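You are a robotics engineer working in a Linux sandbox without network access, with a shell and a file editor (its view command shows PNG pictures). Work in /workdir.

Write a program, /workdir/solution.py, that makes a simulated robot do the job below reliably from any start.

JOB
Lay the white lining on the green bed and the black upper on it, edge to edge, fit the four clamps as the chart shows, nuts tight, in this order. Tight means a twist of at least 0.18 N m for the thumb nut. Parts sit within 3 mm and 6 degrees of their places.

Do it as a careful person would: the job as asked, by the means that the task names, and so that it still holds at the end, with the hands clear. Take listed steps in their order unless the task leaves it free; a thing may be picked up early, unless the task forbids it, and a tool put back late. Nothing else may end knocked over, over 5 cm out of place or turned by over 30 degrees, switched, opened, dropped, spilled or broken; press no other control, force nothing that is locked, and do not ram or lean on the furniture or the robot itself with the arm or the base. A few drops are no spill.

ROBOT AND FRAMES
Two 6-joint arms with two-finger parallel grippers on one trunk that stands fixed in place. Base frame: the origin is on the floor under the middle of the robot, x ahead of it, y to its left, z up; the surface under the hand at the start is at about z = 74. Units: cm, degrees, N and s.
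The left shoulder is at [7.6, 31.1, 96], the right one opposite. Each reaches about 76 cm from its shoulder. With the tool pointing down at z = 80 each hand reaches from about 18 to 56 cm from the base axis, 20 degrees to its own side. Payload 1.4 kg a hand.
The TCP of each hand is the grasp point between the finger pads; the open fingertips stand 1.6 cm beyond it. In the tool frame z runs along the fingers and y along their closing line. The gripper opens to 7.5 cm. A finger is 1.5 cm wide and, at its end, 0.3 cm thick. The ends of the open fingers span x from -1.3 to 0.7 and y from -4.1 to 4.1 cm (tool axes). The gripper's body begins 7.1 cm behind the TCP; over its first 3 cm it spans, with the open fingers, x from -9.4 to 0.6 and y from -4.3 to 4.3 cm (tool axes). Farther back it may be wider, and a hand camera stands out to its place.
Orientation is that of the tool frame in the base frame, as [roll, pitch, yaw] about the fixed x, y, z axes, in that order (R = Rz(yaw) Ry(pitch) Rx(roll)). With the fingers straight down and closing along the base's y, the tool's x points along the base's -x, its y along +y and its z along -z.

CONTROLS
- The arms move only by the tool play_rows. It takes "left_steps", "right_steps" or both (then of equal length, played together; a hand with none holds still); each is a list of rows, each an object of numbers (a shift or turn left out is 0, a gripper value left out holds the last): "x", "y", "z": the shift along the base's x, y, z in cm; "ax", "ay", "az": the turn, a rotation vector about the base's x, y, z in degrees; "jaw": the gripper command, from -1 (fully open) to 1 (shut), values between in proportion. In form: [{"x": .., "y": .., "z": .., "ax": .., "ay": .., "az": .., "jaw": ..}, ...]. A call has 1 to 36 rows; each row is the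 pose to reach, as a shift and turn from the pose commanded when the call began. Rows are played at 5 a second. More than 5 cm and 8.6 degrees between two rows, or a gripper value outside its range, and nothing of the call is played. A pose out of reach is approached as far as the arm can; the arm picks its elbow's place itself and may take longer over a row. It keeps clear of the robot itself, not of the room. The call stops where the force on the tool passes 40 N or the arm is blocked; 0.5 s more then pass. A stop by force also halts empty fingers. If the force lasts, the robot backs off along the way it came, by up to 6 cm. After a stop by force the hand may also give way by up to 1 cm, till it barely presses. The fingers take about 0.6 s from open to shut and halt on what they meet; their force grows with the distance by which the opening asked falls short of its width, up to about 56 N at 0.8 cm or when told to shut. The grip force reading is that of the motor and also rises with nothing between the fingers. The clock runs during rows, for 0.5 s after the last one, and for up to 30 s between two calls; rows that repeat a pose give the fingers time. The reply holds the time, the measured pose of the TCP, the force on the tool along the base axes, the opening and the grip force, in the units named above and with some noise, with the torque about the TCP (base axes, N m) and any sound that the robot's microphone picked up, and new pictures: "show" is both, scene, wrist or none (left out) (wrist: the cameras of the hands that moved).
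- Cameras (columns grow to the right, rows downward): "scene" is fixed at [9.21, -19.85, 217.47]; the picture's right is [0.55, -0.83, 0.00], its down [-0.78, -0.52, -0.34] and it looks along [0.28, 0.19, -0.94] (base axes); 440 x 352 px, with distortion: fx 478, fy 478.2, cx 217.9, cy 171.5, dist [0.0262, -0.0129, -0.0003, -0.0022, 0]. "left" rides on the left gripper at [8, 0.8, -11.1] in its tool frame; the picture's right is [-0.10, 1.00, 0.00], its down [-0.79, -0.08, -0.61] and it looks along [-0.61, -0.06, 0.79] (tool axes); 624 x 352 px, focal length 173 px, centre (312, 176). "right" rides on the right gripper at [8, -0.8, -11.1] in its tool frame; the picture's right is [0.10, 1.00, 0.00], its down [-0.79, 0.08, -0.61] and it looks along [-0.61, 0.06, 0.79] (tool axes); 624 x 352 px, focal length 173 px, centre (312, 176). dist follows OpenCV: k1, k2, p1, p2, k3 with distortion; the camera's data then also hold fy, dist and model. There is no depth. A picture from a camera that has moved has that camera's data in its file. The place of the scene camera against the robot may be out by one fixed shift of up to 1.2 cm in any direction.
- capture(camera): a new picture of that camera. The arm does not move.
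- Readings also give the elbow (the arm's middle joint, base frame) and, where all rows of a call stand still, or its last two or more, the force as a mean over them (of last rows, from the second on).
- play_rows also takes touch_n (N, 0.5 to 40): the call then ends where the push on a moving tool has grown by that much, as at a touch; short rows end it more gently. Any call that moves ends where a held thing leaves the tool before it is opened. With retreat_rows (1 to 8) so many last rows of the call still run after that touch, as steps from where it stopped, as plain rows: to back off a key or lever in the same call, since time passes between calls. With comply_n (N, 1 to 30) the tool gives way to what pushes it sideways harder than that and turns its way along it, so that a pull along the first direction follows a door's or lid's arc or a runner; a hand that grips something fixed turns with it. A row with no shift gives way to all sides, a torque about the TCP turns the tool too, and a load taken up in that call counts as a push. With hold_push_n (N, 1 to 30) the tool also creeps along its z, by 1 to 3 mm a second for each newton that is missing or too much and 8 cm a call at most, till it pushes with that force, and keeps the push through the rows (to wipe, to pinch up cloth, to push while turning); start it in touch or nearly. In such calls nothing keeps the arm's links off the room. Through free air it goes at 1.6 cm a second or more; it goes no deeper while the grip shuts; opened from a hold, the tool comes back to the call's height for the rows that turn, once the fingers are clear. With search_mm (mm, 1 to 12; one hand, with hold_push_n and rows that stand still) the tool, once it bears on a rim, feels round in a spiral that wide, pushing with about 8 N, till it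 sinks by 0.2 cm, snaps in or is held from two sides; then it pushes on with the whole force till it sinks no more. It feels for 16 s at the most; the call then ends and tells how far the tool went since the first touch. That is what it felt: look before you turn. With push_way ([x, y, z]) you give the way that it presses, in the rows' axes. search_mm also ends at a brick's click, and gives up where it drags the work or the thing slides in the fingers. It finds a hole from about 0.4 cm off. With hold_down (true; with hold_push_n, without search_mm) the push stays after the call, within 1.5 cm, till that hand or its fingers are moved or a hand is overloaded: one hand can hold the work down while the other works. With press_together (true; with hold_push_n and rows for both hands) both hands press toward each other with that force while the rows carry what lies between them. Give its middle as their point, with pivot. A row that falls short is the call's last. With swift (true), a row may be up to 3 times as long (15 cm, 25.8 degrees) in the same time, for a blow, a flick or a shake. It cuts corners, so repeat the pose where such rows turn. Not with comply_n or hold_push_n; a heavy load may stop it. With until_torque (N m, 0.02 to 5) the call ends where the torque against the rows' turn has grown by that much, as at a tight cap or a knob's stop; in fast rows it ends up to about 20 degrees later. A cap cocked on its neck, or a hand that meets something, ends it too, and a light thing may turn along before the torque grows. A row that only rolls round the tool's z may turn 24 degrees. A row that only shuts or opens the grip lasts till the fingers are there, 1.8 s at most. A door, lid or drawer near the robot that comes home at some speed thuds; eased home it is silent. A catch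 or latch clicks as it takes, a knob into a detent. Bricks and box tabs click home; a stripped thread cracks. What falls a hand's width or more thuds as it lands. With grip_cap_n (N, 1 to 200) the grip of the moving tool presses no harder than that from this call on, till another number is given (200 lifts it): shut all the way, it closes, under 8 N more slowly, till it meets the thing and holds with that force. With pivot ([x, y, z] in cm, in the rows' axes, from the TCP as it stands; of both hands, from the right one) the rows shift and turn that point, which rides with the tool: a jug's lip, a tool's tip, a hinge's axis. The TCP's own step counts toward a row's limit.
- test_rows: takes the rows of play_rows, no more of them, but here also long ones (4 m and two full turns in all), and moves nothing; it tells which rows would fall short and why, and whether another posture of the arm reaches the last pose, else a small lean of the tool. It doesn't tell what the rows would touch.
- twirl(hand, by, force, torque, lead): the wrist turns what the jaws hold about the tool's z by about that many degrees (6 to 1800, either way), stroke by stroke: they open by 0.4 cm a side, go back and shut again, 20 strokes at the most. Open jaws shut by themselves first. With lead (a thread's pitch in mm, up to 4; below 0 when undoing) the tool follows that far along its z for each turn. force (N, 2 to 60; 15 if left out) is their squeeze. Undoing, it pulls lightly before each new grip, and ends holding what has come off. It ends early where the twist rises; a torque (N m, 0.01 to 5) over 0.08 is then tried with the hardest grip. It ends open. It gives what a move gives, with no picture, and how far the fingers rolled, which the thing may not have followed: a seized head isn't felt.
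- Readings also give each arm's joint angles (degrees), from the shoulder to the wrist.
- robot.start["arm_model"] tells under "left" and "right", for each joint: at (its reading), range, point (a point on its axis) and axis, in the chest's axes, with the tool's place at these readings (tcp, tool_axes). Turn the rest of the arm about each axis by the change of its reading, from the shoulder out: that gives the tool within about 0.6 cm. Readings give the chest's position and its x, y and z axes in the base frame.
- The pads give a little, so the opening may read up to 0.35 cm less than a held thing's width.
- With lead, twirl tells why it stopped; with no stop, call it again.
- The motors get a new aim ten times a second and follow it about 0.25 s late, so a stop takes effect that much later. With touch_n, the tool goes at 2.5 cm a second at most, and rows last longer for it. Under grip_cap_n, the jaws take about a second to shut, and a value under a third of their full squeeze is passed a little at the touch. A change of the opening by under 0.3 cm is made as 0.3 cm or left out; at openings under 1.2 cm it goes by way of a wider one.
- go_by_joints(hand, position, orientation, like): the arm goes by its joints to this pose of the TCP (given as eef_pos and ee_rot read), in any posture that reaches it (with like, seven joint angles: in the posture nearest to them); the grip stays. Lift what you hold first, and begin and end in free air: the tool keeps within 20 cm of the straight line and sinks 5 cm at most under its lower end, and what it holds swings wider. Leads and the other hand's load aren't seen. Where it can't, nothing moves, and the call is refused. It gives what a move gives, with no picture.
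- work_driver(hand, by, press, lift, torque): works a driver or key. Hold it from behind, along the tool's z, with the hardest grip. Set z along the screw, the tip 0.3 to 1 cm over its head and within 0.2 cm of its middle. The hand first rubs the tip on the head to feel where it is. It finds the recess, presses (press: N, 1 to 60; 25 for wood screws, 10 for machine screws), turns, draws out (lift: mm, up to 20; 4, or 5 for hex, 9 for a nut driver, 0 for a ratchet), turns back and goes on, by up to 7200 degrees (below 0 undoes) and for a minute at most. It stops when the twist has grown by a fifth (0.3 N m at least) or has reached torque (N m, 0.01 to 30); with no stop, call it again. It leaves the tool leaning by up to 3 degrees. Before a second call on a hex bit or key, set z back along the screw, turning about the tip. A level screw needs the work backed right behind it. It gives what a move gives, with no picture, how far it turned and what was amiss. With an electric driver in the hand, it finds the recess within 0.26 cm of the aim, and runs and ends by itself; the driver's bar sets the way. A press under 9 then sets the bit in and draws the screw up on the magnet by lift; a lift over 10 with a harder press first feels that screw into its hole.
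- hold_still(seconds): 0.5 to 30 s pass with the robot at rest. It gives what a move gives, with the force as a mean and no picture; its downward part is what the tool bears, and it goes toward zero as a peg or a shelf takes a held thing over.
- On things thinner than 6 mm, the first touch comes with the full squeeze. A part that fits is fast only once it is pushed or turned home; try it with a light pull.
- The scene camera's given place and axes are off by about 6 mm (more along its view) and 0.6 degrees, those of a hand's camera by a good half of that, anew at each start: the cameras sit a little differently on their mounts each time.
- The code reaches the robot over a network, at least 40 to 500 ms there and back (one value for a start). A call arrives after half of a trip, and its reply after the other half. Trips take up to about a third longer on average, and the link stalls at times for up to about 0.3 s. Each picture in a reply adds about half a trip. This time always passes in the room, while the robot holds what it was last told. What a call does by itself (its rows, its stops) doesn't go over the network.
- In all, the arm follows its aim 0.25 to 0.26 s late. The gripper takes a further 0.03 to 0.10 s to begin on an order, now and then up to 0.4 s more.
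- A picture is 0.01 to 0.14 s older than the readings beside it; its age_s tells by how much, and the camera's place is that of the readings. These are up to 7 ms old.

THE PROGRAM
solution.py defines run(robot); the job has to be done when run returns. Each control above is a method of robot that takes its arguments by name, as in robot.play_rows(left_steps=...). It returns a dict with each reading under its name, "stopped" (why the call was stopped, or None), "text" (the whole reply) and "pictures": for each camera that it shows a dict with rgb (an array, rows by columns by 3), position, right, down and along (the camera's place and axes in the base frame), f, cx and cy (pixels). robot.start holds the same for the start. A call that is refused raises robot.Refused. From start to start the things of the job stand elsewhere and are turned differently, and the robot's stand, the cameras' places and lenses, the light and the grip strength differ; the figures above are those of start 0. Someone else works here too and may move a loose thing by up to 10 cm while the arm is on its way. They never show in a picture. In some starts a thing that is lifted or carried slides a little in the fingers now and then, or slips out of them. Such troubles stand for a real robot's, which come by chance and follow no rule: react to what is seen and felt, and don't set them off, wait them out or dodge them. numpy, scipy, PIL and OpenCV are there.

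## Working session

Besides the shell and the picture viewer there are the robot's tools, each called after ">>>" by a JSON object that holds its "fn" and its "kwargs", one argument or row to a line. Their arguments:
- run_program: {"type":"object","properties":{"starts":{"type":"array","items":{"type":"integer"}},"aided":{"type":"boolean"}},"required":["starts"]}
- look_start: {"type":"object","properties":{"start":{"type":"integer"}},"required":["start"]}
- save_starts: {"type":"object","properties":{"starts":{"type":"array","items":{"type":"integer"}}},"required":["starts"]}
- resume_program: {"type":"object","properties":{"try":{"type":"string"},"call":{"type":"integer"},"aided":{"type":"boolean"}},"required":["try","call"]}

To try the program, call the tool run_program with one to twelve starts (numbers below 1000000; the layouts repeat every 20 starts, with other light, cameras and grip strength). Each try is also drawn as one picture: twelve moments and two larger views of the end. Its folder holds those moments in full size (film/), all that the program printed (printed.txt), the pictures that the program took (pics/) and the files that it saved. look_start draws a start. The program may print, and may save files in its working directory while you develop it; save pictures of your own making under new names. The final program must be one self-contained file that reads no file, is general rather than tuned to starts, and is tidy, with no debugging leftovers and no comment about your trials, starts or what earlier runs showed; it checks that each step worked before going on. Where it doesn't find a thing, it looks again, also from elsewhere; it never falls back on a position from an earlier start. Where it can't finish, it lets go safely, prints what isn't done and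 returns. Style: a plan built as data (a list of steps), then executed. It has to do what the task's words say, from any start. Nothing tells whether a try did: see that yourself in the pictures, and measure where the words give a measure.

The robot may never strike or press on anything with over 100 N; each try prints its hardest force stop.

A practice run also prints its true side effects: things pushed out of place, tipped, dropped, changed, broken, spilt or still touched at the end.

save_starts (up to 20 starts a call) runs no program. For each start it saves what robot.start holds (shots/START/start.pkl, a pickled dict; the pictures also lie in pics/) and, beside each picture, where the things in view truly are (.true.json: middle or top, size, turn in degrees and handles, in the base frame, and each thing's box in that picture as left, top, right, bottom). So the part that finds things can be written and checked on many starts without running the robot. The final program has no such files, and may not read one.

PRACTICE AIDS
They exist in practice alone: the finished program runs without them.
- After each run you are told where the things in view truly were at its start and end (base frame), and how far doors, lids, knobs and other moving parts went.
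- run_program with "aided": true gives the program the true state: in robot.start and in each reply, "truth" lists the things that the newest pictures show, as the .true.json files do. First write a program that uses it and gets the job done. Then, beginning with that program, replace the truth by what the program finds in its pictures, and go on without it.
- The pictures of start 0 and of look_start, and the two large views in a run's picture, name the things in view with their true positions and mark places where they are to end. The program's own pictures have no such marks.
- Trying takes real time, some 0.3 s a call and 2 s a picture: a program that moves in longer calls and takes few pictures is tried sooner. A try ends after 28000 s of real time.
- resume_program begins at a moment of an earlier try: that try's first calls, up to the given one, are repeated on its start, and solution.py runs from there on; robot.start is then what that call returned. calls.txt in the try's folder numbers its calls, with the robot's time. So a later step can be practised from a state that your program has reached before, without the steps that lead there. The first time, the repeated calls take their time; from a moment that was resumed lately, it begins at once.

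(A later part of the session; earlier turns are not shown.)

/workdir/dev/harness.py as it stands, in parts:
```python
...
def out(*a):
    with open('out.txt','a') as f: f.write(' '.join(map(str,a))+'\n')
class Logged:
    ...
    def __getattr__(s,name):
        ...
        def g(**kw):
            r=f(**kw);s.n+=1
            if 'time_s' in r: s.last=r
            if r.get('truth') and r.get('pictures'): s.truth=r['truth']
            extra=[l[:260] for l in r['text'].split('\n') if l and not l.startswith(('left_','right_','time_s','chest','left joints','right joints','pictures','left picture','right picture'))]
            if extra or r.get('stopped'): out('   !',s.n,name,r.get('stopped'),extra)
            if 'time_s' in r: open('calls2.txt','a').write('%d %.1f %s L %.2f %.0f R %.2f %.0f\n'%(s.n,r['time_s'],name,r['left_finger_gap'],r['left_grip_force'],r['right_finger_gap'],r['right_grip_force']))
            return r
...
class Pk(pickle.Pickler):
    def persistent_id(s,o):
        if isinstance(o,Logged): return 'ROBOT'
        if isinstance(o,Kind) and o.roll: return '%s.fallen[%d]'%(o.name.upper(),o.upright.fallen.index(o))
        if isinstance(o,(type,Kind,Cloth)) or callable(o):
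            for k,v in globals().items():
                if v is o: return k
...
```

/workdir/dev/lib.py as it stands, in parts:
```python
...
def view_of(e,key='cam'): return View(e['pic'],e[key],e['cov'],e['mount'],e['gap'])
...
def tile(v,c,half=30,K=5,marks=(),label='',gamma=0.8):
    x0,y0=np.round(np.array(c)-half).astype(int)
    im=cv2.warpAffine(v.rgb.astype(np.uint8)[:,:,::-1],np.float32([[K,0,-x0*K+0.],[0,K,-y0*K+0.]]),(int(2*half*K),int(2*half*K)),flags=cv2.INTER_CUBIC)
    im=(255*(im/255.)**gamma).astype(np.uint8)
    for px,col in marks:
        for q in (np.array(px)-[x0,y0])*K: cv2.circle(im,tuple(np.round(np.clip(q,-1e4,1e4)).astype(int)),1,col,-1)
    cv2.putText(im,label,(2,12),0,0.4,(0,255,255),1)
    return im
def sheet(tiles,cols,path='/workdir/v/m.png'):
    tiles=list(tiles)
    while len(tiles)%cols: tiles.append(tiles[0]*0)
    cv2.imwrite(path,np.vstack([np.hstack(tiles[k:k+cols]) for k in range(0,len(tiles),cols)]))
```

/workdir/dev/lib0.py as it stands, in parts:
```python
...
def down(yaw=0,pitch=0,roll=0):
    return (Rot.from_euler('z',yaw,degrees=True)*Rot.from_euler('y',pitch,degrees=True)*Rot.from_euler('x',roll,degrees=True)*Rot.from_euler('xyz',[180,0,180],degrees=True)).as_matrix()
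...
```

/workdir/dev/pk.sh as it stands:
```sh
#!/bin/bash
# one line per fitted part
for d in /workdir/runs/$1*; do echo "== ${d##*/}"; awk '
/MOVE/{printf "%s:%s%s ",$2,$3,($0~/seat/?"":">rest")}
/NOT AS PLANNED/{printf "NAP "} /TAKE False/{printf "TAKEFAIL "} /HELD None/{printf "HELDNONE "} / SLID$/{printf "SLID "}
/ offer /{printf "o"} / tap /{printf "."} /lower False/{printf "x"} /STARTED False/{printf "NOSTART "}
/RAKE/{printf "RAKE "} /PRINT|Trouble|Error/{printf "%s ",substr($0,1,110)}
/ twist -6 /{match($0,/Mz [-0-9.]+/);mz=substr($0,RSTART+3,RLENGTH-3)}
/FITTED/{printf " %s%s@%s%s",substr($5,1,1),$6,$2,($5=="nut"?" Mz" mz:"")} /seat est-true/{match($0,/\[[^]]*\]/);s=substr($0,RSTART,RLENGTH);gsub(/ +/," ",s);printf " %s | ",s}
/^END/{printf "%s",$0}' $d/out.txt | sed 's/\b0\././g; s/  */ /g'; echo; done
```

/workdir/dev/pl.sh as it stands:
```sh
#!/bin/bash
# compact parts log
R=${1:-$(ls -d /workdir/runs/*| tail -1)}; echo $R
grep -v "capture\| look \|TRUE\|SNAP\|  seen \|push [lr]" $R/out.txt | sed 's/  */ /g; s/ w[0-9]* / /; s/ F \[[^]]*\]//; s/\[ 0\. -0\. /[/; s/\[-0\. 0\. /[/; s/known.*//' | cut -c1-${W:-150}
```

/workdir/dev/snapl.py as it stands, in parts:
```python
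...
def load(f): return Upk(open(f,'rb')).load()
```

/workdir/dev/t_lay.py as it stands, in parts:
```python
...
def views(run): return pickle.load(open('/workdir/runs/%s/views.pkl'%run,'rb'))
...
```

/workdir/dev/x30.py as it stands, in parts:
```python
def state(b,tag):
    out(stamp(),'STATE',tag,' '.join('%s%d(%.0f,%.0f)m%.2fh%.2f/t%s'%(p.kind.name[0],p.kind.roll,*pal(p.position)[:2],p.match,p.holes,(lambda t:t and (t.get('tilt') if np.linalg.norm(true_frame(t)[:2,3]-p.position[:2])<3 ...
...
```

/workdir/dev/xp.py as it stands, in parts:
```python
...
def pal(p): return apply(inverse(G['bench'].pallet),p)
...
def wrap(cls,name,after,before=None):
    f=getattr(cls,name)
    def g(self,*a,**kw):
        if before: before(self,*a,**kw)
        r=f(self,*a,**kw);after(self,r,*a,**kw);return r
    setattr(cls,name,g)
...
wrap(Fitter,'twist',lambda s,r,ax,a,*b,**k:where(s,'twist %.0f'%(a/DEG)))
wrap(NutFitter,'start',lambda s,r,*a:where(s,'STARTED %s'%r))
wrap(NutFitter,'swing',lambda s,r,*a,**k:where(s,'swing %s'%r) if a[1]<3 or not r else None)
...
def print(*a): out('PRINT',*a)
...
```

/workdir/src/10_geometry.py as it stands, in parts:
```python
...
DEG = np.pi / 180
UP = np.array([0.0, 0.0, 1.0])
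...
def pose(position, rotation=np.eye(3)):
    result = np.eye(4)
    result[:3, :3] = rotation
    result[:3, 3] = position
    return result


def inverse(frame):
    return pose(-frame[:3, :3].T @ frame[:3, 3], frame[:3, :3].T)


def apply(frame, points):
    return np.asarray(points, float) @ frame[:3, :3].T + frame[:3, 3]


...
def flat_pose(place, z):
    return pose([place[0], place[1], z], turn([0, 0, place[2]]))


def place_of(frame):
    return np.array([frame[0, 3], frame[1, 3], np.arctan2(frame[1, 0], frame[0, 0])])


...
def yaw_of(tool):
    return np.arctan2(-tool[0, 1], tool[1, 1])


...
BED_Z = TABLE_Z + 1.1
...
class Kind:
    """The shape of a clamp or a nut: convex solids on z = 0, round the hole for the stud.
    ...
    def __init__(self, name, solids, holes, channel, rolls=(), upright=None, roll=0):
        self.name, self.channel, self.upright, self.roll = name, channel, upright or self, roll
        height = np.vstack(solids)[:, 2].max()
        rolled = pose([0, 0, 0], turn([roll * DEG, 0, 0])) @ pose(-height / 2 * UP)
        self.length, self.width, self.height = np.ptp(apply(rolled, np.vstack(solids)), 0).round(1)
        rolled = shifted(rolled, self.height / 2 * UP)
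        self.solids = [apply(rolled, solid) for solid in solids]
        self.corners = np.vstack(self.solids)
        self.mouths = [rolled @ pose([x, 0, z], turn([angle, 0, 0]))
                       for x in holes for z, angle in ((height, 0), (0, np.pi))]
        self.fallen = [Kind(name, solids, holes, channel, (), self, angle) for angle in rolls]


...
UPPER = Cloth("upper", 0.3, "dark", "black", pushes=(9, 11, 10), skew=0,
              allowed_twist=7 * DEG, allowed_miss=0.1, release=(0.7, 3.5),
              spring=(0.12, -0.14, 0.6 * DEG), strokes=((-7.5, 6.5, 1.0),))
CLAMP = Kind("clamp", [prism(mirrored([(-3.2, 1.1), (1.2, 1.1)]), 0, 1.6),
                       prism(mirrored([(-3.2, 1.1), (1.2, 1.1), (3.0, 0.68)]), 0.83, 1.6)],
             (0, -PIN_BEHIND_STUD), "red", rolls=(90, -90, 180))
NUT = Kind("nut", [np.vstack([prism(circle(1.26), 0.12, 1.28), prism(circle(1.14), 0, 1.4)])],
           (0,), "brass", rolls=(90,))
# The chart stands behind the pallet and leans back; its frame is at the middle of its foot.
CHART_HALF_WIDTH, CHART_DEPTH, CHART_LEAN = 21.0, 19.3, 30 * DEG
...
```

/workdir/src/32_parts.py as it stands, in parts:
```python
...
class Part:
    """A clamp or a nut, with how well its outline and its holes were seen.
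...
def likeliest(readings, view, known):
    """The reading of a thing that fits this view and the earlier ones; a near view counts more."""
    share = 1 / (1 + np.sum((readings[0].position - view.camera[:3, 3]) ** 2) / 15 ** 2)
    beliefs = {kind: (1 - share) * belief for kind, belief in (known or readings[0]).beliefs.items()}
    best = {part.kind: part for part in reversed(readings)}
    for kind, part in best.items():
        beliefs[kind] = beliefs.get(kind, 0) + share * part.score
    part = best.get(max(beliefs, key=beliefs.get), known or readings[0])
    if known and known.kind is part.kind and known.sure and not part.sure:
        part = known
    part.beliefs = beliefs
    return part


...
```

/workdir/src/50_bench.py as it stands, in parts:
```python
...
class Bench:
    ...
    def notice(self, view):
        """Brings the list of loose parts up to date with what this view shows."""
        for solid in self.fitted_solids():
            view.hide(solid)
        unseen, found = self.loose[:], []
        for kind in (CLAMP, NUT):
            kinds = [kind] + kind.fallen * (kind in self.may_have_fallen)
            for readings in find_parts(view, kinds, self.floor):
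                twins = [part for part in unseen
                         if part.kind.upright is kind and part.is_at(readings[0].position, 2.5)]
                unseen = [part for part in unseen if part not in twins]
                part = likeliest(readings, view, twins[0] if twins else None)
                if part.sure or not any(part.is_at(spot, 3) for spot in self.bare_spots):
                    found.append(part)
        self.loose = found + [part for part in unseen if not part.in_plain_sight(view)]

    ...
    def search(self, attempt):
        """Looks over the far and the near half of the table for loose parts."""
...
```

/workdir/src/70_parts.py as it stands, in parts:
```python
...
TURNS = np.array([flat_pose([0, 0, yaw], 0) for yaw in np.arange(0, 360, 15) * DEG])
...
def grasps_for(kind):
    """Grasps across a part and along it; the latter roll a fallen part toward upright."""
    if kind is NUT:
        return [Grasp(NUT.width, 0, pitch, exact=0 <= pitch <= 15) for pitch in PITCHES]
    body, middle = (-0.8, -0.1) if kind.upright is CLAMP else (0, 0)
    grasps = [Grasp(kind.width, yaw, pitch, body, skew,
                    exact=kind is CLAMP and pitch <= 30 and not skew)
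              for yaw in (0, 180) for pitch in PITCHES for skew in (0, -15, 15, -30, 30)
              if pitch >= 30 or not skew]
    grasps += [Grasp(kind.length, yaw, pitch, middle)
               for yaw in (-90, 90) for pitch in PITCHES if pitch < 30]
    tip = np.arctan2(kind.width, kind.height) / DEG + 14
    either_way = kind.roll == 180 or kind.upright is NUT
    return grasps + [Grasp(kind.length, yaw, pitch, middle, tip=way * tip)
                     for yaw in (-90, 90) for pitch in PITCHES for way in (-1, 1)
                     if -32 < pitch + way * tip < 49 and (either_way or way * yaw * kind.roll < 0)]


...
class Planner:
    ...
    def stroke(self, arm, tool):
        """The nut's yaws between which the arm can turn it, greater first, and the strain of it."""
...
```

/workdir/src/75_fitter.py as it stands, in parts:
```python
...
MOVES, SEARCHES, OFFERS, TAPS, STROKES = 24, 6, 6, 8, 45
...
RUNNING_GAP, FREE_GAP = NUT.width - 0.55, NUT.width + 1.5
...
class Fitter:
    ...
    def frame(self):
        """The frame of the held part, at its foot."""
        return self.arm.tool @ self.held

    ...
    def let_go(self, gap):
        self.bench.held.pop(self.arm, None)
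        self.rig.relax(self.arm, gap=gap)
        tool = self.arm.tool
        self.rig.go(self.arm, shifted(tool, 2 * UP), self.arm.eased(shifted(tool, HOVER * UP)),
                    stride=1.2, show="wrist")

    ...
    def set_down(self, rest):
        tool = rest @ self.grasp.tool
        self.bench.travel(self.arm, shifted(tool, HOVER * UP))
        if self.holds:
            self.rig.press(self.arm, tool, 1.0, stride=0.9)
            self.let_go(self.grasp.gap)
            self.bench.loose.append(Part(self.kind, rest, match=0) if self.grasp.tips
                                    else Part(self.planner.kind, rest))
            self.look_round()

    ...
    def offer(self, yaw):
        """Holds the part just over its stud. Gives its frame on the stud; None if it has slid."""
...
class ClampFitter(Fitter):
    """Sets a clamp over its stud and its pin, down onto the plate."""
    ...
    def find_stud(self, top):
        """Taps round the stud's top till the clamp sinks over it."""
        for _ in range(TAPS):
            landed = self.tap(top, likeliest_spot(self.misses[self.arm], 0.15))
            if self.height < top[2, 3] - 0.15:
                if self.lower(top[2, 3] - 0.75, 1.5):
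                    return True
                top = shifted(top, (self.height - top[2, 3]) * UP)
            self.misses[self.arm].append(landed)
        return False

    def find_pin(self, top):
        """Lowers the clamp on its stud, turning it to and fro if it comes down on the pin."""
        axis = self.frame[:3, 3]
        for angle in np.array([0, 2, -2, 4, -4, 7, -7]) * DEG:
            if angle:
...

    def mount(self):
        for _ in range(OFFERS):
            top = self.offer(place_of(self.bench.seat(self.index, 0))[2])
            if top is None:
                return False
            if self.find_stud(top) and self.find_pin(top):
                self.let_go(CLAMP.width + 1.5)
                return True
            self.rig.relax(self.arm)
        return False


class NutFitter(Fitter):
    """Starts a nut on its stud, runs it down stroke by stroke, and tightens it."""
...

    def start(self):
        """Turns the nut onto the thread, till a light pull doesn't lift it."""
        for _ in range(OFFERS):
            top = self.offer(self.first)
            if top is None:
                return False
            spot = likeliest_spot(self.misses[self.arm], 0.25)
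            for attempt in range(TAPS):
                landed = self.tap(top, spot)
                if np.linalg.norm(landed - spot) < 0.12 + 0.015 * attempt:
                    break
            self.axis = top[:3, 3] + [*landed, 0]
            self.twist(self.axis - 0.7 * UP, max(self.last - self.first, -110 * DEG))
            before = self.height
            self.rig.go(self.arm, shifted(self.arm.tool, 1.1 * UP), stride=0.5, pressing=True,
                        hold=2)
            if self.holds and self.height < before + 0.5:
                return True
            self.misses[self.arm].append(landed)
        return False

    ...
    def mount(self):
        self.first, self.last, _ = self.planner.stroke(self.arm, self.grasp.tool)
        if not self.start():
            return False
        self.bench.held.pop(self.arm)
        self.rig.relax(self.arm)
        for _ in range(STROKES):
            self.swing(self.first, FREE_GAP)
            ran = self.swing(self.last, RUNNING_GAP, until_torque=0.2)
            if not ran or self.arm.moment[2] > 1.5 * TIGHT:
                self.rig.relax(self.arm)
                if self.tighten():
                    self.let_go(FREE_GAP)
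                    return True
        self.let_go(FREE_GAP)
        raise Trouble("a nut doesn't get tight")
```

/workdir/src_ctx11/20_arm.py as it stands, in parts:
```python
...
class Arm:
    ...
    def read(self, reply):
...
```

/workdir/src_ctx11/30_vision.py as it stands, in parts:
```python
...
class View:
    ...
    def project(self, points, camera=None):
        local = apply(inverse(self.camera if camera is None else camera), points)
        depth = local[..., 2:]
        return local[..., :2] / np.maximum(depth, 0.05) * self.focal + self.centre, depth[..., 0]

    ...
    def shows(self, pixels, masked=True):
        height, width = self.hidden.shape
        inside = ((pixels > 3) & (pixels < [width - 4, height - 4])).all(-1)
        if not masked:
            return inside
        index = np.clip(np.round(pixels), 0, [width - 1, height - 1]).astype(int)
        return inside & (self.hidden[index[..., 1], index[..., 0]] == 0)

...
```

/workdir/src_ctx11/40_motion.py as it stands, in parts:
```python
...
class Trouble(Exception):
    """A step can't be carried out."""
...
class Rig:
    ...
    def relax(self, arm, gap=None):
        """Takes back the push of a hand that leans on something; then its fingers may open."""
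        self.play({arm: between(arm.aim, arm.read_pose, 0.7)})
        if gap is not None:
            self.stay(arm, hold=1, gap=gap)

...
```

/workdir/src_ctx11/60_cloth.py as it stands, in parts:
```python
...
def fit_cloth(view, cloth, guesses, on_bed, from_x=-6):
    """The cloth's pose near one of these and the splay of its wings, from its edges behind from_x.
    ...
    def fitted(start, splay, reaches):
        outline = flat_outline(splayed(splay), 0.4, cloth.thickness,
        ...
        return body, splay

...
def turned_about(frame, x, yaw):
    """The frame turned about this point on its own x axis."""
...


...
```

>>> {"fn": "resume_program", "kwargs": {
  "try": "071_start121",
  "call": 71,
  "aided": true
}}

```text
start 121: the program ran to its end; ended at 3407 s after 1166 calls; force stops 0; side effects: none; picture: runs/072_start121/film.png
truly, at the start (base frame, cm): junior lining middle [30.2, 31.0, 74.1], its own corners [[38.5, 20.1, 74.1], [38.5, 41.9, 74.1], [20.4, 35.8, 74.1], [20.4, 26.2, 74.1]], 100% lying open; junior upper middle [30.2, -32.0, 74.2], its own corners [[38.5, -42.9, 74.2], [38.5, -21.1, 74.2], [20.4, -27.2, 74.2], [20.4, -36.8, 74.2]], 100% lying open; finger clamp middle [63.4, 26.4, 74.8], turned -21.0 degrees; finger clamp middle [52.5, 20.3, 74.8], turned 63.0 degrees; finger clamp middle [51.6, 8.0, 74.8], turned -14.0 degrees; finger clamp middle [45.0, 29.9, 74.8], turned -57.0 degrees; thumb nut middle [41.8, -21.5, 74.7], turned 72.0 degrees; thumb nut middle [51.4, -5.9, 74.7], turned -49.0 degrees; thumb nut middle [43.7, -37.9, 74.7], turned 90.0 degrees; thumb nut middle [54.7, -39.3, 74.7], turned -81.0 degrees; chart middle [67.0, -1.8, 87.3], turned -92.0 degrees
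truly, at the end (base frame, cm): junior lining middle [30.6, 29.6, 74.1], its own corners [[39.4, 19.1, 74.1], [38.4, 40.9, 74.1], [20.6, 33.9, 74.1], [21.1, 24.3, 74.1]], 100% lying open; junior upper middle [30.8, -31.7, 74.2], its own corners [[38.4, -43.0, 74.2], [39.6, -21.4, 74.2], [21.3, -26.3, 74.2], [20.7, -35.9, 74.2]], 100% lying open; finger clamp middle [63.4, 26.4, 74.8], turned -21.0 degrees; finger clamp middle [52.5, 20.3, 74.8], turned 63.0 degrees; finger clamp middle [51.6, 8.0, 74.8], turned -14.0 degrees; finger clamp middle [35.7, 11.0, 75.6], turned 98.0 degrees; thumb nut middle [28.8, -13.2, 75.5], turned -1.0 degrees; thumb nut middle [51.4, -5.9, 74.7], turned -49.0 degrees; thumb nut middle [43.7, -37.9, 74.7], turned 90.0 degrees; thumb nut middle [54.7, -39.3, 74.7], turned -81.0 degrees; chart middle [67.0, -1.8, 87.3], turned -92.0 degrees; left insole middle [29.3, -53.7, 75.2], turned -90.0 degrees; side pad middle [44.5, -53.5, 74.4], turned -90.0 degrees
```

```bash
cd /workdir; dev/pk.sh 072; W=160 dev/pl.sh | grep -v "swing True\| tap \|lower\|twist -6" | tail -32
```

```text
== 072_start121
l:y-0p8 o. c2@t260 [ .08 .02 -.03] | l:y-0p0 o...o.....o...o...o..o.NOSTART l:y-0p8 o.o...o.o..o....o.NOSTART l:y-0p15 o...o.o.o...o.o.NOSTART l:y-0p0 o...o..o.o..o.o..NOSTART l:y-0p8 o.o....o.o.o.o....NOSTART l:y-0p15 o..o.o...o..o.o.NOSTART l:y-0p0 o...o...o.o...o..o.NOSTART l:y-0p8 o..o.o..o.o.o.NOSTART r:y-0p15 o....o.o..o....o....o.NOSTART l:y-0p15 o.o.o.o.o...o.NOSTART r:y-0p15 o...o.o.....o.o.o.NOSTART r:y-0p8 o...o.o.o..o.o..NOSTART r:y-0p8 o.o.o.o..o.....o..NOSTART r:y-0p15 o..o.o.o....o.o.NOSTART l:y-0p0 o..o.o.o.o..o..NOSTART l:y-0p8 o.o..o.o..o.o..NOSTART l:y-0p15 o.o....o....o.o..o.....NOSTART r:y-0p8 o...o......o....o...o.o.NOSTART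 r:y-0p15 o...o....o...o..o.o.NOSTART l:y-0p0 o.o.o.o.o...o.NOSTART l:y-0p8 o.o..o..o....o...o.NOSTART r:y-0p8 o.....o...o.o...o.o.NOSTART l:y-0p15 o...o.o....o...o.o.NOSTART r:y-0p15 o...o....o.o..o....o...NOSTART raise Trouble("no %s can be brought onto this stud" % self.kind.name) <run_path>.Trouble: no nut can be brought onto this stud END 1237 t3406 w4767
1205 t3319 twist -110 [-0.2 0.15 1.75] yaw 51 Mz 0.06 gap 2.47 57.1
1208 t3328 HELD [-0.06 0. 0. ] [0. 0. 0.] gap 2.47 z 77.32
 held est-true [-0.12 0.08 -0.08] true at [ 2.9 11.18 77.4 ] tilt 179
1208 t3328 offer goal [-0.06 0.03] [-0.3 -0.05 2.54] yaw 162 Mz 0.03 gap 2.47 56.9
1210 t3334 twist -110 [-0.74 -0.44 2.33] yaw 52 Mz 0.07 gap 2.47 56.3
1213 t3343 HELD [-0.06 0. 0. ] [0. 0. 0.] gap 2.47 z 77.49
 held est-true [ 0.07 -0.11 -0.11] true at [ 3. 11.28 77.6 ] tilt 179
1213 t3343 offer goal [ 0.13 -0.08] [-0.01 -0.13 2.72] yaw 162 Mz -0.04 gap 2.47 56.6
1216 t3352 twist -110 [ 0.73 -0.68 2.36] yaw 52 Mz 0.06 gap 2.47 56.6
1219 t3360 HELD [-0.02 0. 0. ] [0. 0. 0.] gap 2.47 z 77.18
 held est-true [-0.15 0.08 -0.02] true at [ 3.2 10.98 77.2 ] tilt 180
1219 t3360 offer goal [-0.02 0.05] [ 0.01 -0.26 2.41] yaw 162 Mz 0.04 gap 2.47 56.7
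1224 t3375 twist -110 [0.04 0.44 2.34] yaw 52 Mz 0.07 gap 2.47 56.8
1227 t3383 HELD [0. 0. 0.] [0. 0. 0.] gap 2.47 z 77.49
 held est-true [-0.1 -0.04 -0.11] true at [ 3.1 11.28 77.6 ] tilt 180
1227 t3383 offer goal [ 0.06 -0.05] [-0.02 -0.09 2.72] yaw 161 Mz 0.0 gap 2.47 56.4
1231 t3395 twist -110 [-0.23 0.19 1.93] yaw 52 Mz 0.04 gap 2.47 55.9
1232 t3396 STARTED False [-0.17 0.1 3.18] yaw 52 Mz -0.01 gap 2.47 57.0
Traceback (most recent call last):
 File "solution.py", line 2457, in run
 try: experiment(G['bench'],st)
 ~~~~~~~~~~^^^^^^^^^^^^^^^
 File "solution.py", line 2587, in experiment
 NutFitter(b,2).run();state(b,'nut')
 ~~~~~~~~~~~~~~~~~~^^
 File "solution.py", line 2496, in g
 r=f(self,*a,**kw);after(self,r,*a,**kw);return r
 File "solution.py", line 2213, in run
 raise Trouble("no %s can be brought onto this stud" % self.kind.name)
<run_path>.Trouble: no nut can be brought onto this stud

END 1237 t3406 w4767
```

```bash
cd /workdir && cat > dev/t_face.py <<'E'
exec(open('/workdir/dev/lib.py').read())
T={0:[],180:[],90:[]}
for f in sorted(glob.glob('/workdir/runs/07[12]_*/views.pkl'))+['/workdir/runs/068_start107/views.pkl']:
    k={0:0,90:0,180:0}
    for v in pickle.load(open(f,'rb')):
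        if v.get('held') or v['n']<17 or v['pallet'] is None: continue
        view=view_of(v);W=v['pallet']@inverse(flat_pose(v['P'],0))
        for t in v['truth']:
            if 'thumb nut' not in t['name'] or t['foot_top_z'][0]>75: continue
            c=apply(W,t['centre']);d=np.linalg.norm(c-view.camera[:3,3]);px,dep=view.project(c)
            cl=int(round(t['tilt']/90)*90)
            if d>22 or dep<3 or not view.shows(px[None]).all() or k[cl]>3: continue
            k[cl]+=1;T[cl].append(tile(view,px,22,3.2,label='%s %d t%d d%.0f'%(f.split('/')[-2][-3:],v['n'],t['tilt'],d)))
print({k:len(v) for k,v in T.items()})
sheet(T[0][:16]+T[180][:8]+T[90][:16],8,'/tmp/m.png')
E
python3 dev/t_face.py
```

```text
{0: 11, 180: 12, 90: 15}
```

View /tmp/m.png

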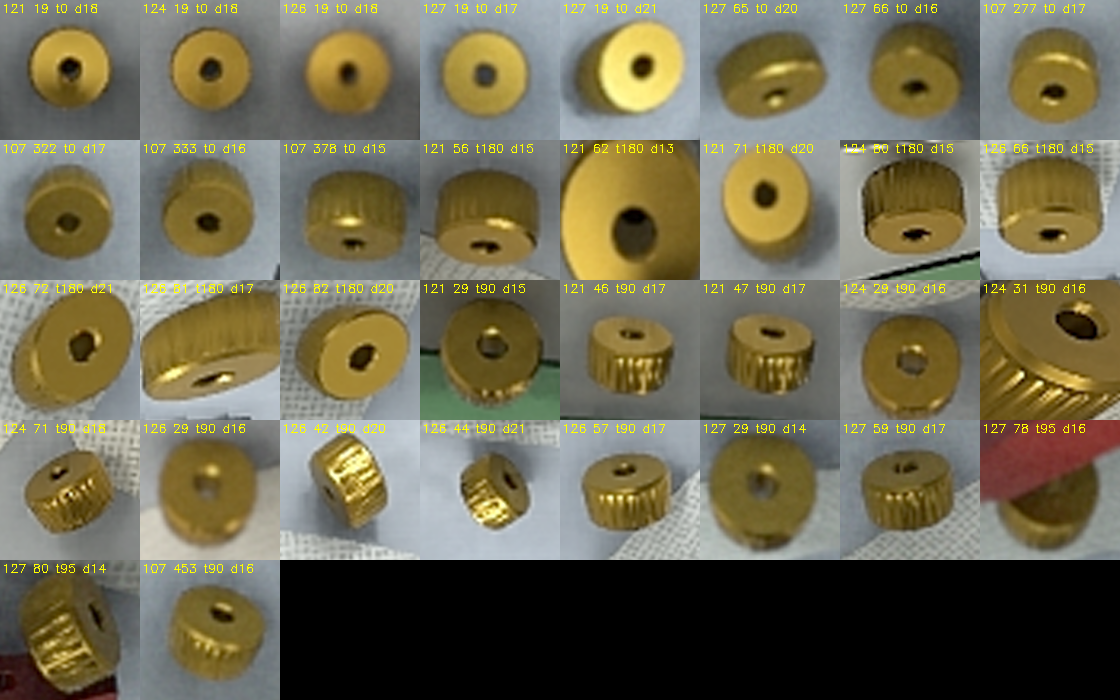

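```bash
cd /workdir && python3 - <<'E'
import glob,re,collections
for pat in ('runs/0[56]*','runs/072*'):
    C=collections.Counter();Z=[]
    for f in glob.glob(pat+'/out.txt'):
        n=0;z=[]
        for l in open(f):
            m=re.search(r'twist -(\d+) \[\s*(\S+)\s+(\S+)\s+(\S+?)\s*\]',l)
            if m and int(m[1])>50: n+=1;z.append(float(m[4]))
            m=re.search(r'STARTED (\w+)',l)
            if m:
                C[m[1],n]+=1;Z+=z[:-1] if m[1]=='True' else z;n=0;z=[]
    import numpy as np
    print(pat,sorted(C.items()),np.histogram(Z,[0,1.8,1.9,2,2.1,2.2,2.3,2.4,3])[0])
E
grep -n "is NUT\|is not NUT" src/*.py | cut -c1-150
```

```text
runs/0[56]* [(('False', 0), 6), (('False', 3), 1), (('True', 1), 44), (('True', 2), 2), (('True', 3), 1)] [0 0 1 1 0 0 4 1]
runs/072* [(('False', 6), 24)] [27  2  2  0  0 11 83 19]
src/32_parts.py:156:            yaws = [0] if kind is NUT else np.arange(0, 180, 20) * DEG
src/32_parts.py:162:                                   flat_spread(1.0, 0.3 * (kind is not NUT)),
src/50_bench.py:44:        return [apply(self.seat(index, PLATE_Z + CLAMP.height * (kind is NUT)), kind.corners)
src/70_parts.py:37:    if kind is NUT:
src/70_parts.py:47:    either_way = kind.roll == 180 or kind.upright is NUT
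src/70_parts.py:100:        if self.kind is NUT:
src/70_parts.py:125:            if self.kind is NUT:
src/70_parts.py:142:                frames = part.frame @ (TURNS if self.kind is NUT else TURNS[:1])
src/75_fitter.py:65:            step = difference(seen.frame, frame) * [1, 1, 1, 0, 0, part.kind is not NUT]
```

```bash
cd /workdir && python3 - <<'E'
def sub(p,*pairs):
    s=open(p).read()
    for a,b in pairs:
        assert s.count(a)==1,(p,a,s.count(a))
        s=s.replace(a,b)
    open(p,'w').write(s)
sub('src/10_geometry.py',
('''        self.fallen = [Kind(name, solids, holes, channel, (), self, angle) for angle in rolls]
''','''        self.round = self.length == self.width
        self.fallen = [Kind(name, solids, holes, channel, (), self, angle) for angle in rolls]

    @property
    def tipped(self):
        """The kind that a fallen part is of after a quarter turn toward upright."""
        return self.upright.fallen[0] if self.roll == 180 else self.upright
'''),
('''"brass", rolls=(90,))
''','''"brass", rolls=(90, 180))
NUT_ON_RIM, NUT_UPSIDE_DOWN = NUT.fallen
'''))
sub('src/32_parts.py',
("[0] if kind is NUT else np.arange","[0] if kind.round else np.arange"),
("0.3 * (kind is not NUT)","0.3 * (not kind.round)"),
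('''    """The reading of a thing that fits this view and the earlier ones; a near view counts more."""
''','''    """The reading of a thing that fits this view and the earlier ones; a near view counts more.

    A nut looks the same from both sides, so it is taken to face the way that it did.
    """
'''),
('''    if known and known.kind is part.kind and known.sure and not part.sure:
        part = known
''','''    if known and known.kind is NUT_UPSIDE_DOWN and part.kind is NUT:
        part.kind = NUT_UPSIDE_DOWN
    if known and known.kind is part.kind:
        if known.sure and not part.sure:
            part = known
        elif part.kind is NUT_ON_RIM and part.frame[:3, 0] @ known.frame[:3, 0] < 0:
            part.frame = part.frame @ flat_pose([0, 0, np.pi], 0)
'''))
sub('src/50_bench.py',
('''        for kind in (CLAMP, NUT):
            kinds = [kind] + kind.fallen * (kind in self.may_have_fallen)
''','''        for kind, fallen in ((CLAMP, CLAMP.fallen), (NUT, [NUT_ON_RIM])):
            kinds = [kind] + fallen * (kind in self.may_have_fallen)
'''))
sub('src/70_parts.py',
('''    either_way = kind.roll == 180 or kind.upright is NUT
''',''),
('''(either_way or way * yaw * kind.roll < 0)]''','''way * yaw * kind.roll < 0]'''),
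('''            if self.kind is NUT:
                onward''','''            if self.kind.round:
                onward'''),
("(TURNS if self.kind is NUT else","(TURNS if self.kind.round else"))
sub('src/75_fitter.py',
("part.kind is not NUT]","not part.kind.round]"),
('''        tool = rest @ self.grasp.tool
''','''        tool, kind = rest @ self.grasp.tool, self.bench.held[self.arm][0]
'''),
('''Part(self.kind, rest, match=0) if self.grasp.tips
                                    else Part(self.planner.kind, rest))
''','''Part(kind.tipped, rest, match=0) if self.grasp.tips
                                    else Part(kind, rest))
'''),
('''        """Turns the nut onto the thread, till a light pull doesn't lift it."""
''','''        """Turns the nut onto the thread, till a light pull doesn't lift it.

        One that won't take after a fall is held to be upside down.
        """
'''),
('''            self.misses[self.arm].append(landed)
        return False

    def swing''','''            self.misses[self.arm].append(landed)
        if NUT in self.bench.may_have_fallen:
            self.bench.held[self.arm] = NUT_UPSIDE_DOWN, self.held
            self.misses[self.arm] = []
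        return False

    def swing'''))
s=open('dev/harness.py').read()
s=s.replace("            r=f(**kw);s.n+=1\n","            if time.time()-s.t0>globals().get('WALL',4200): raise RuntimeError('wall')\n            r=f(**kw);s.n+=1\n")
s=s.replace("if isinstance(o,Kind) and o.roll: return","if isinstance(o,Kind) and o.roll: return")
open('dev/harness.py','w').write(s)
E
sed -n '/^def likeliest/,/^def find_chart/p' src/32_parts.py; sed -n '/def carry_out/,/^class ClampFitter/p' src/75_fitter.py
```

```text
def likeliest(readings, view, known):
    """The reading of a thing that fits this view and the earlier ones; a near view counts more.

    A nut looks the same from both sides, so it is taken to face the way that it did.
    """
    share = 1 / (1 + np.sum((readings[0].position - view.camera[:3, 3]) ** 2) / 15 ** 2)
    beliefs = {kind: (1 - share) * belief for kind, belief in (known or readings[0]).beliefs.items()}
    best = {part.kind: part for part in reversed(readings)}
    for kind, part in best.items():
        beliefs[kind] = beliefs.get(kind, 0) + share * part.score
    part = best.get(max(beliefs, key=beliefs.get), known or readings[0])
    if known and known.kind is NUT_UPSIDE_DOWN and part.kind is NUT:
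        part.kind = NUT_UPSIDE_DOWN
    if known and known.kind is part.kind:
        if known.sure and not part.sure:
            part = known
        elif part.kind is NUT_ON_RIM and part.frame[:3, 0] @ known.frame[:3, 0] < 0:
            part.frame = part.frame @ flat_pose([0, 0, np.pi], 0)
    part.beliefs = beliefs
    return part


def find_chart(views, pallet):
    def carry_out(self, move):
        """Makes one move; tells whether the part is on its stud after it."""
        self.drifts = []
        taken = self.take(move)
        if taken and self.held is not None and self.mount():
            return True
        if not taken or move.rest is None:
            self.planner.note_failure(move)
        if taken and self.holds:
            self.set_down(self.planner.best_rest(self.arm, self.grasp)
                          if move.rest is None else move.rest)
        return False

    def recover(self, trouble):
        """Gets the hand free after a move that it couldn't finish."""
        print("Trying another way, as %s." % trouble)
        if self.arm in self.bench.held and self.holds:
            self.set_down(self.planner.best_rest(self.arm, self.grasp))

    def next_move(self):
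        """A move of an upright part, or else of a fallen one; None if there is neither."""
        for self.planner in self.planners:
            move = self.planner.best_move()
            if move is not None:
                return move

    def search(self, attempt):
        self.bench.may_have_fallen.add(self.kind)
        self.bench.search(attempt)

    def run(self):
        searches = 0
        for _ in range(MOVES):
            move = self.next_move()
            try:
                if move is not None and self.carry_out(move):
                    self.bench.fitted.append((self.kind, self.index))
                    return
                parts = [part for part in self.bench.loose if part.kind.upright is self.kind]
                if move is None and not any(self.rake(part) for part in parts):
                    if searches == SEARCHES:
                        break
                    self.search(searches)
                    searches += 1
            except Trouble as trouble:
                if move is not None:
                    self.planner.note_failure(move)
                self.recover(trouble)
            if self.bench.held.pop(self.arm, None):
                print("A %s has slipped out of the fingers." % self.kind.name)
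                self.search(1)
        raise Trouble("no %s can be brought onto this stud" % self.kind.name)


class ClampFitter(Fitter):
```

```bash
cd /workdir && python3 - <<'E'
def sub(p,*pairs):
    s=open(p).read()
    for a,b in pairs:
        assert s.count(a)==1,(p,a,s.count(a))
        s=s.replace(a,b)
    open(p,'w').write(s)
sub('src/32_parts.py',
('''    beliefs = {kind: (1 - share) * belief for kind, belief in (known or readings[0]).beliefs.items()}
''','''    beliefs = {kind: (1 - share) * old for kind, old in (known or readings[0]).beliefs.items()}
'''))
sub('src/75_fitter.py',
('''    def run(self):
        searches = 0
''','''    def bring(self):
        """Makes moves till a part is on the stud."""
        searches = 0
'''),
('''                    self.bench.fitted.append((self.kind, self.index))
                    return
''','''                    return
'''),
('''        raise Trouble("no %s can be brought onto this stud" % self.kind.name)
''','''        raise Trouble("no %s can be brought onto this stud" % self.kind.name)

    def run(self):
        self.bring()
        self.finish()
        self.bench.fitted.append((self.kind, self.index))
'''),
('''                self.let_go(CLAMP.width + 1.5)
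                return True
            self.rig.relax(self.arm)
        return False
''','''                return True
            self.rig.relax(self.arm)
        return False

    def finish(self):
        self.let_go(CLAMP.width + 1.5)
'''),
('''    def start(self):
''','''    def mount(self):
'''),
('''        """
        for _ in range(OFFERS):
            top = self.offer(self.first)
''','''        """
        self.first, self.last, _ = self.planner.stroke(self.arm, self.grasp.tool)
        for _ in range(OFFERS):
            top = self.offer(self.first)
'''),
('''    def mount(self):
        self.first, self.last, _ = self.planner.stroke(self.arm, self.grasp.tool)
        if not self.start():
            return False
        self.bench.held.pop(self.arm)
        self.rig.relax(self.arm)
''','''    def finish(self):
        self.rig.relax(self.arm)
'''),
('''                    self.let_go(FREE_GAP)
                    return True
        self.let_go(FREE_GAP)
''','''                    self.let_go(FREE_GAP)
                    return
        self.let_go(FREE_GAP)
'''))
sub('dev/xp.py',("wrap(NutFitter,'start',","wrap(NutFitter,'mount',"))
E
cat > dev/x31.py <<'E'
WALL=1500
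def only(self,r,view): self.loose=[p for p in self.loose if p.kind.upright is CLAMP or pal(p.position)[0]<8.5]
wrap(Bench,'notice',only)
def experiment(b,st):
    only(b,0,0)
    ClampFitter(b,2).run();state(b,'clamp')
    NutFitter(b,2).run();state(b,'nut')
E
python3 build.py 99 dev/harness.py dev/xc.py dev/xp.py dev/xk.py dev/x30.py dev/x31.py && python3 -c "import solution"
```

```text
(no output)
```

>>> {"fn": "resume_program", "kwargs": {
  "try": "071_start121",
  "call": 71,
  "aided": true
}}

```text
start 121: the program ran to its end; ended at 590 s after 137 calls; force stops 0; side effects: none; picture: runs/073_start121/film.png
truly, at the start (base frame, cm): junior lining middle [30.2, 31.0, 74.1], its own corners [[38.5, 20.1, 74.1], [38.5, 41.9, 74.1], [20.4, 35.8, 74.1], [20.4, 26.2, 74.1]], 100% lying open; junior upper middle [30.2, -32.0, 74.2], its own corners [[38.5, -42.9, 74.2], [38.5, -21.1, 74.2], [20.4, -27.2, 74.2], [20.4, -36.8, 74.2]], 100% lying open; finger clamp middle [63.4, 26.4, 74.8], turned -21.0 degrees; finger clamp middle [52.5, 20.3, 74.8], turned 63.0 degrees; finger clamp middle [51.6, 8.0, 74.8], turned -14.0 degrees; finger clamp middle [45.0, 29.9, 74.8], turned -57.0 degrees; thumb nut middle [41.8, -21.5, 74.7], turned 72.0 degrees; thumb nut middle [51.4, -5.9, 74.7], turned -49.0 degrees; thumb nut middle [43.7, -37.9, 74.7], turned 90.0 degrees; thumb nut middle [54.7, -39.3, 74.7], turned -81.0 degrees; chart middle [67.0, -1.8, 87.3], turned -92.0 degrees
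truly, at the end (base frame, cm): junior lining middle [30.5, 29.9, 74.1], its own corners [[39.3, 19.4, 74.1], [38.3, 41.2, 74.1], [20.5, 34.3, 74.1], [20.9, 24.7, 74.1]], 100% lying open; junior upper middle [30.8, -31.7, 74.2], its own corners [[38.4, -43.0, 74.2], [39.6, -21.4, 74.2], [21.3, -26.3, 74.2], [20.7, -35.9, 74.2]], 100% lying open; finger clamp middle [63.4, 26.4, 74.8], turned -21.0 degrees; finger clamp middle [52.5, 20.3, 74.8], turned 63.0 degrees; finger clamp middle [51.6, 8.0, 74.8], turned -14.0 degrees; finger clamp middle [35.8, 11.0, 75.6], turned 101.0 degrees; thumb nut middle [35.8, 10.9, 77.1], turned -179.0 degrees; thumb nut middle [51.4, -5.9, 74.7], turned -49.0 degrees; thumb nut middle [43.7, -37.9, 74.7], turned 90.0 degrees; thumb nut middle [54.7, -39.3, 74.7], turned -81.0 degrees; left insole middle [29.3, -53.7, 75.2], turned -90.0 degrees; left midsole middle [29.3, -63.5, 74.7], turned -90.0 degrees; side pad middle [44.5, -53.5, 74.4], turned -90.0 degrees; chart middle [67.0, -1.8, 87.3], turned -92.0 degrees; heel cushion middle [44.5, -65.0, 74.4], turned -90.0 degrees; shank middle [50.7, -59.0, 75.2], turned 0.0 degrees
```

```bash
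cd /workdir; dev/pk.sh 073; grep "PLAN\|MOVE\|tilt\|Error" runs/073*/out.txt | grep -v " look \|held est" | sed 's/  */ /g' | cut -c1-170 | tail -20
```

```text
== 073_start121
l:y-0p8 o.. c2@t262 [ .08 -.08 -.03] | l:y-0p0 o..o......o...o..o...o......NOSTART l:y90p-31s0TIP>rest l:y-90p43s0TIP>rest l:y-0p8 o. n2@t590 Mz0.54 [ . -.08 -.03] | END 208 t590 w626
71 t223 w1 PLAN clamp 2 known [c 6 22 S) n -6 20 S) c 19 8 S) c 31 27 S) c 20 21 S) c-90 47 23 ?) c-90 50 23 ?)]
 MOVE l y-0p8 [ 6.3 21.81] -> seat cost 4.1
 found est-true [ 0.17 0.09 -0.08] yaw -1.0 true at [ 6.2 21.78 74.1 ] tilt 6
 seat est-true [ 0.08 -0.08 -0.03] yaw 0.0 true at [ 3.02 11.38 74.8 ] tilt 0
87 t262 w53 PLAN nut 2 known [c 20 21 S) c 31 27 S) n -6 20 S) c 19 8 S) c-90 47 23 ?) c-90 50 23 ?)]
 MOVE l y-0p0 [-5.68 20.32] -> seat cost 0.7
 found est-true [ 0.05 -0.03 -0.01] true at [-5.7 20.38 74. ] tilt 180
143 t411 w280 PLAN nut 2 known [c 19 8 S) c 20 21 S) n180 -3 12 S) c 31 27 S) c-90 47 23 ?) c-90 50 23 ?)]
143 t411 w281 PLAN nut 2 known [c 19 8 S) c 20 21 S) n180 -3 12 S) c 31 27 S) c-90 47 23 ?) c-90 50 23 ?)]
 MOVE l y90p-31s0TIP [-3.36 12.15] -> [-6. 21.5] cost 10.9
 found est-true [-6.39 0.33 -2.84] true at [ 3.1 11.48 77.6 ] tilt 179
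155 t441 w338 PLAN nut 2 known [c 31 27 S) c 20 21 S) c 19 8 S) n90 -6 21 S) c-90 47 23 ?) c-90 50 23 ?)]
155 t441 w339 PLAN nut 2 known [c 31 27 S) c 20 21 S) c 19 8 S) n90 -6 21 S) c-90 47 23 ?) c-90 50 23 ?)]
 MOVE l y-90p43s0TIP [-6.07 21. ] -> [-3.3 12.2] cost 8.7
 found est-true [ 0. -0.05 -0.5 ] true at [-6.1 20.98 74.5 ] tilt 90
166 t469 w386 PLAN nut 2 known [c 19 8 S) n -3 13 S) c 20 21 S) c 31 27 S) c-90 47 23 ?) c-90 50 23 ?)]
 MOVE l y-0p8 [-3.31 13.06] -> seat cost 0.7
 found est-true [ 0.15 0.03 -0.05] true at [-3.4 13.28 74.8 ] tilt 0
 seat est-true [ 0. -0.08 -0.03] true at [ 3.1 11.38 76.4 ] tilt 0
```

```bash
cd /workdir && cat > dev/t_spring.py <<'E'
exec(open('/workdir/dev/lib.py').read())
OLD=UPPER._replace(on_bed='dark')
D=[]
for f in sorted(glob.glob('/workdir/runs/06[678]_*/views.pkl')):
    V=[v for v in pickle.load(open(f,'rb')) if not v.get('held') and v['pallet'] is not None]
    L=[k for k,v in enumerate(V) if 0.15<v['gap']<0.6 and any('upper' in t['name'] and np.hypot(*(np.array(t['centre'][:2])-v['P'][:2]))<4 for t in v['truth'])]
    if not L: continue
    v=V[L[-1]];view=view_of(v);goal=v['pallet']@pose(UP*(BED_Z+0.2))
    way=np.sign(yaw_of(view.tool))
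    guesses=[turned_about(goal@pose([x,0,0]),-4,yaw*DEG) for x in (0,1.2) for yaw in range(-16,17,4)]
    r=[fit_cloth(view,c,guesses,True,from_x=2.5)[0] for c in (OLD,UPPER)]
    if r[0] is None or r[1] is None: print('none',[x is None for x in r]);continue
    a,b=[place_of(inverse(goal)@x@pose([1,0,0]))-[1,0,0] for x in r]
    nxt=[t for w in V[L[-1]+1:L[-1]+2] for t in w['truth'] if 'upper' in t['name']]
    c=np.array(nxt[0]['centre'][:2])-v['P'][:2]-[1,0] if nxt else np.array([np.nan]*2)
    s=np.array([1,way,way/DEG])
    print(f.split('/')[-2],way,'new-old',(b-a)*s,'true after - new seen',(c-b[:2])*s[:2]);D.append(np.r_[(b-a)*s,(c-b[:2])*s[:2]])
D=np.array(D);print(np.nanmedian(D,0),np.nanstd(D,0))
E
python3 dev/t_spring.py
```

```text
066_start0 1.0 new-old [-0.01 -0.05  0.22] true after - new seen [ 0.1  -0.29]
066_start13 1.0 new-old [-0.04 -0.03  0.42] true after - new seen [ 0.1  -0.13]
066_start19 1.0 new-old [-0.02 -0.01  0.09] true after - new seen [ 0.09 -0.26]
066_start2 1.0 new-old [0.01 0.01 0.28] true after - new seen [ 0.18 -0.26]
066_start3 1.0 new-old [ 0.05  0.09 -0.24] true after - new seen [ 0.03 -0.35]
067_start100 1.0 new-old [-0.02 -0.   -0.05] true after - new seen [ 0.08 -0.05]
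067_start102 1.0 new-old [-0.   -0.02  0.07] true after - new seen [ 0.07 -0.18]
067_start103 1.0 new-old [ 0.02  0.03 -0.06] true after - new seen [ 0.1  -0.22]
067_start113 1.0 new-old [-0.06 -0.   -0.22] true after - new seen [ 0.23 -0.29]
067_start119 1.0 new-old [-0.   -0.    0.04] true after - new seen [ 0.05 -0.15]
068_start101 1.0 new-old [-0.01  0.01 -0.06] true after - new seen [-0.57 -0.03]
068_start105 1.0 new-old [-0.03 -0.05  0.06] true after - new seen [ 0.15 -0.07]
068_start106 1.0 new-old [0.03 0.1  0.08] true after - new seen [ 0.13 -0.28]
068_start107 1.0 new-old [-0.01  0.   -0.03] true after - new seen [ 0.16 -0.13]
068_start108 1.0 new-old [-0.02  0.    0.03] true after - new seen [-0.47 -0.13]
068_start110 1.0 new-old [0.   0.01 0.01] true after - new seen [ 0.11 -0.12]
068_start111 1.0 new-old [-0.01 -0.01 -0.01] true after - new seen [-0.07 -0.07]
[-0.01 -0.    0.03  0.1  -0.15] [0.02 0.04 0.16 0.21 0.09]
```

```bash
cd /workdir && sed -i 's/spring=(0.12, -0.14, 0.6 \* DEG)/spring=(0.11, -0.16, 0.6 * DEG)/' src/10_geometry.py && python3 build.py 99 dev/harness.py dev/xc.py dev/xp.py dev/xk.py dev/x20.py && sed -i "s/^STOP=''/STOP='';WALL=5400/" solution.py && python3 -c "import solution" && free -m
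```

```text
               total        used        free      shared  buff/cache   available
Mem:            3984         343        2796          13        1082        3641
Swap:              0           0           0
```

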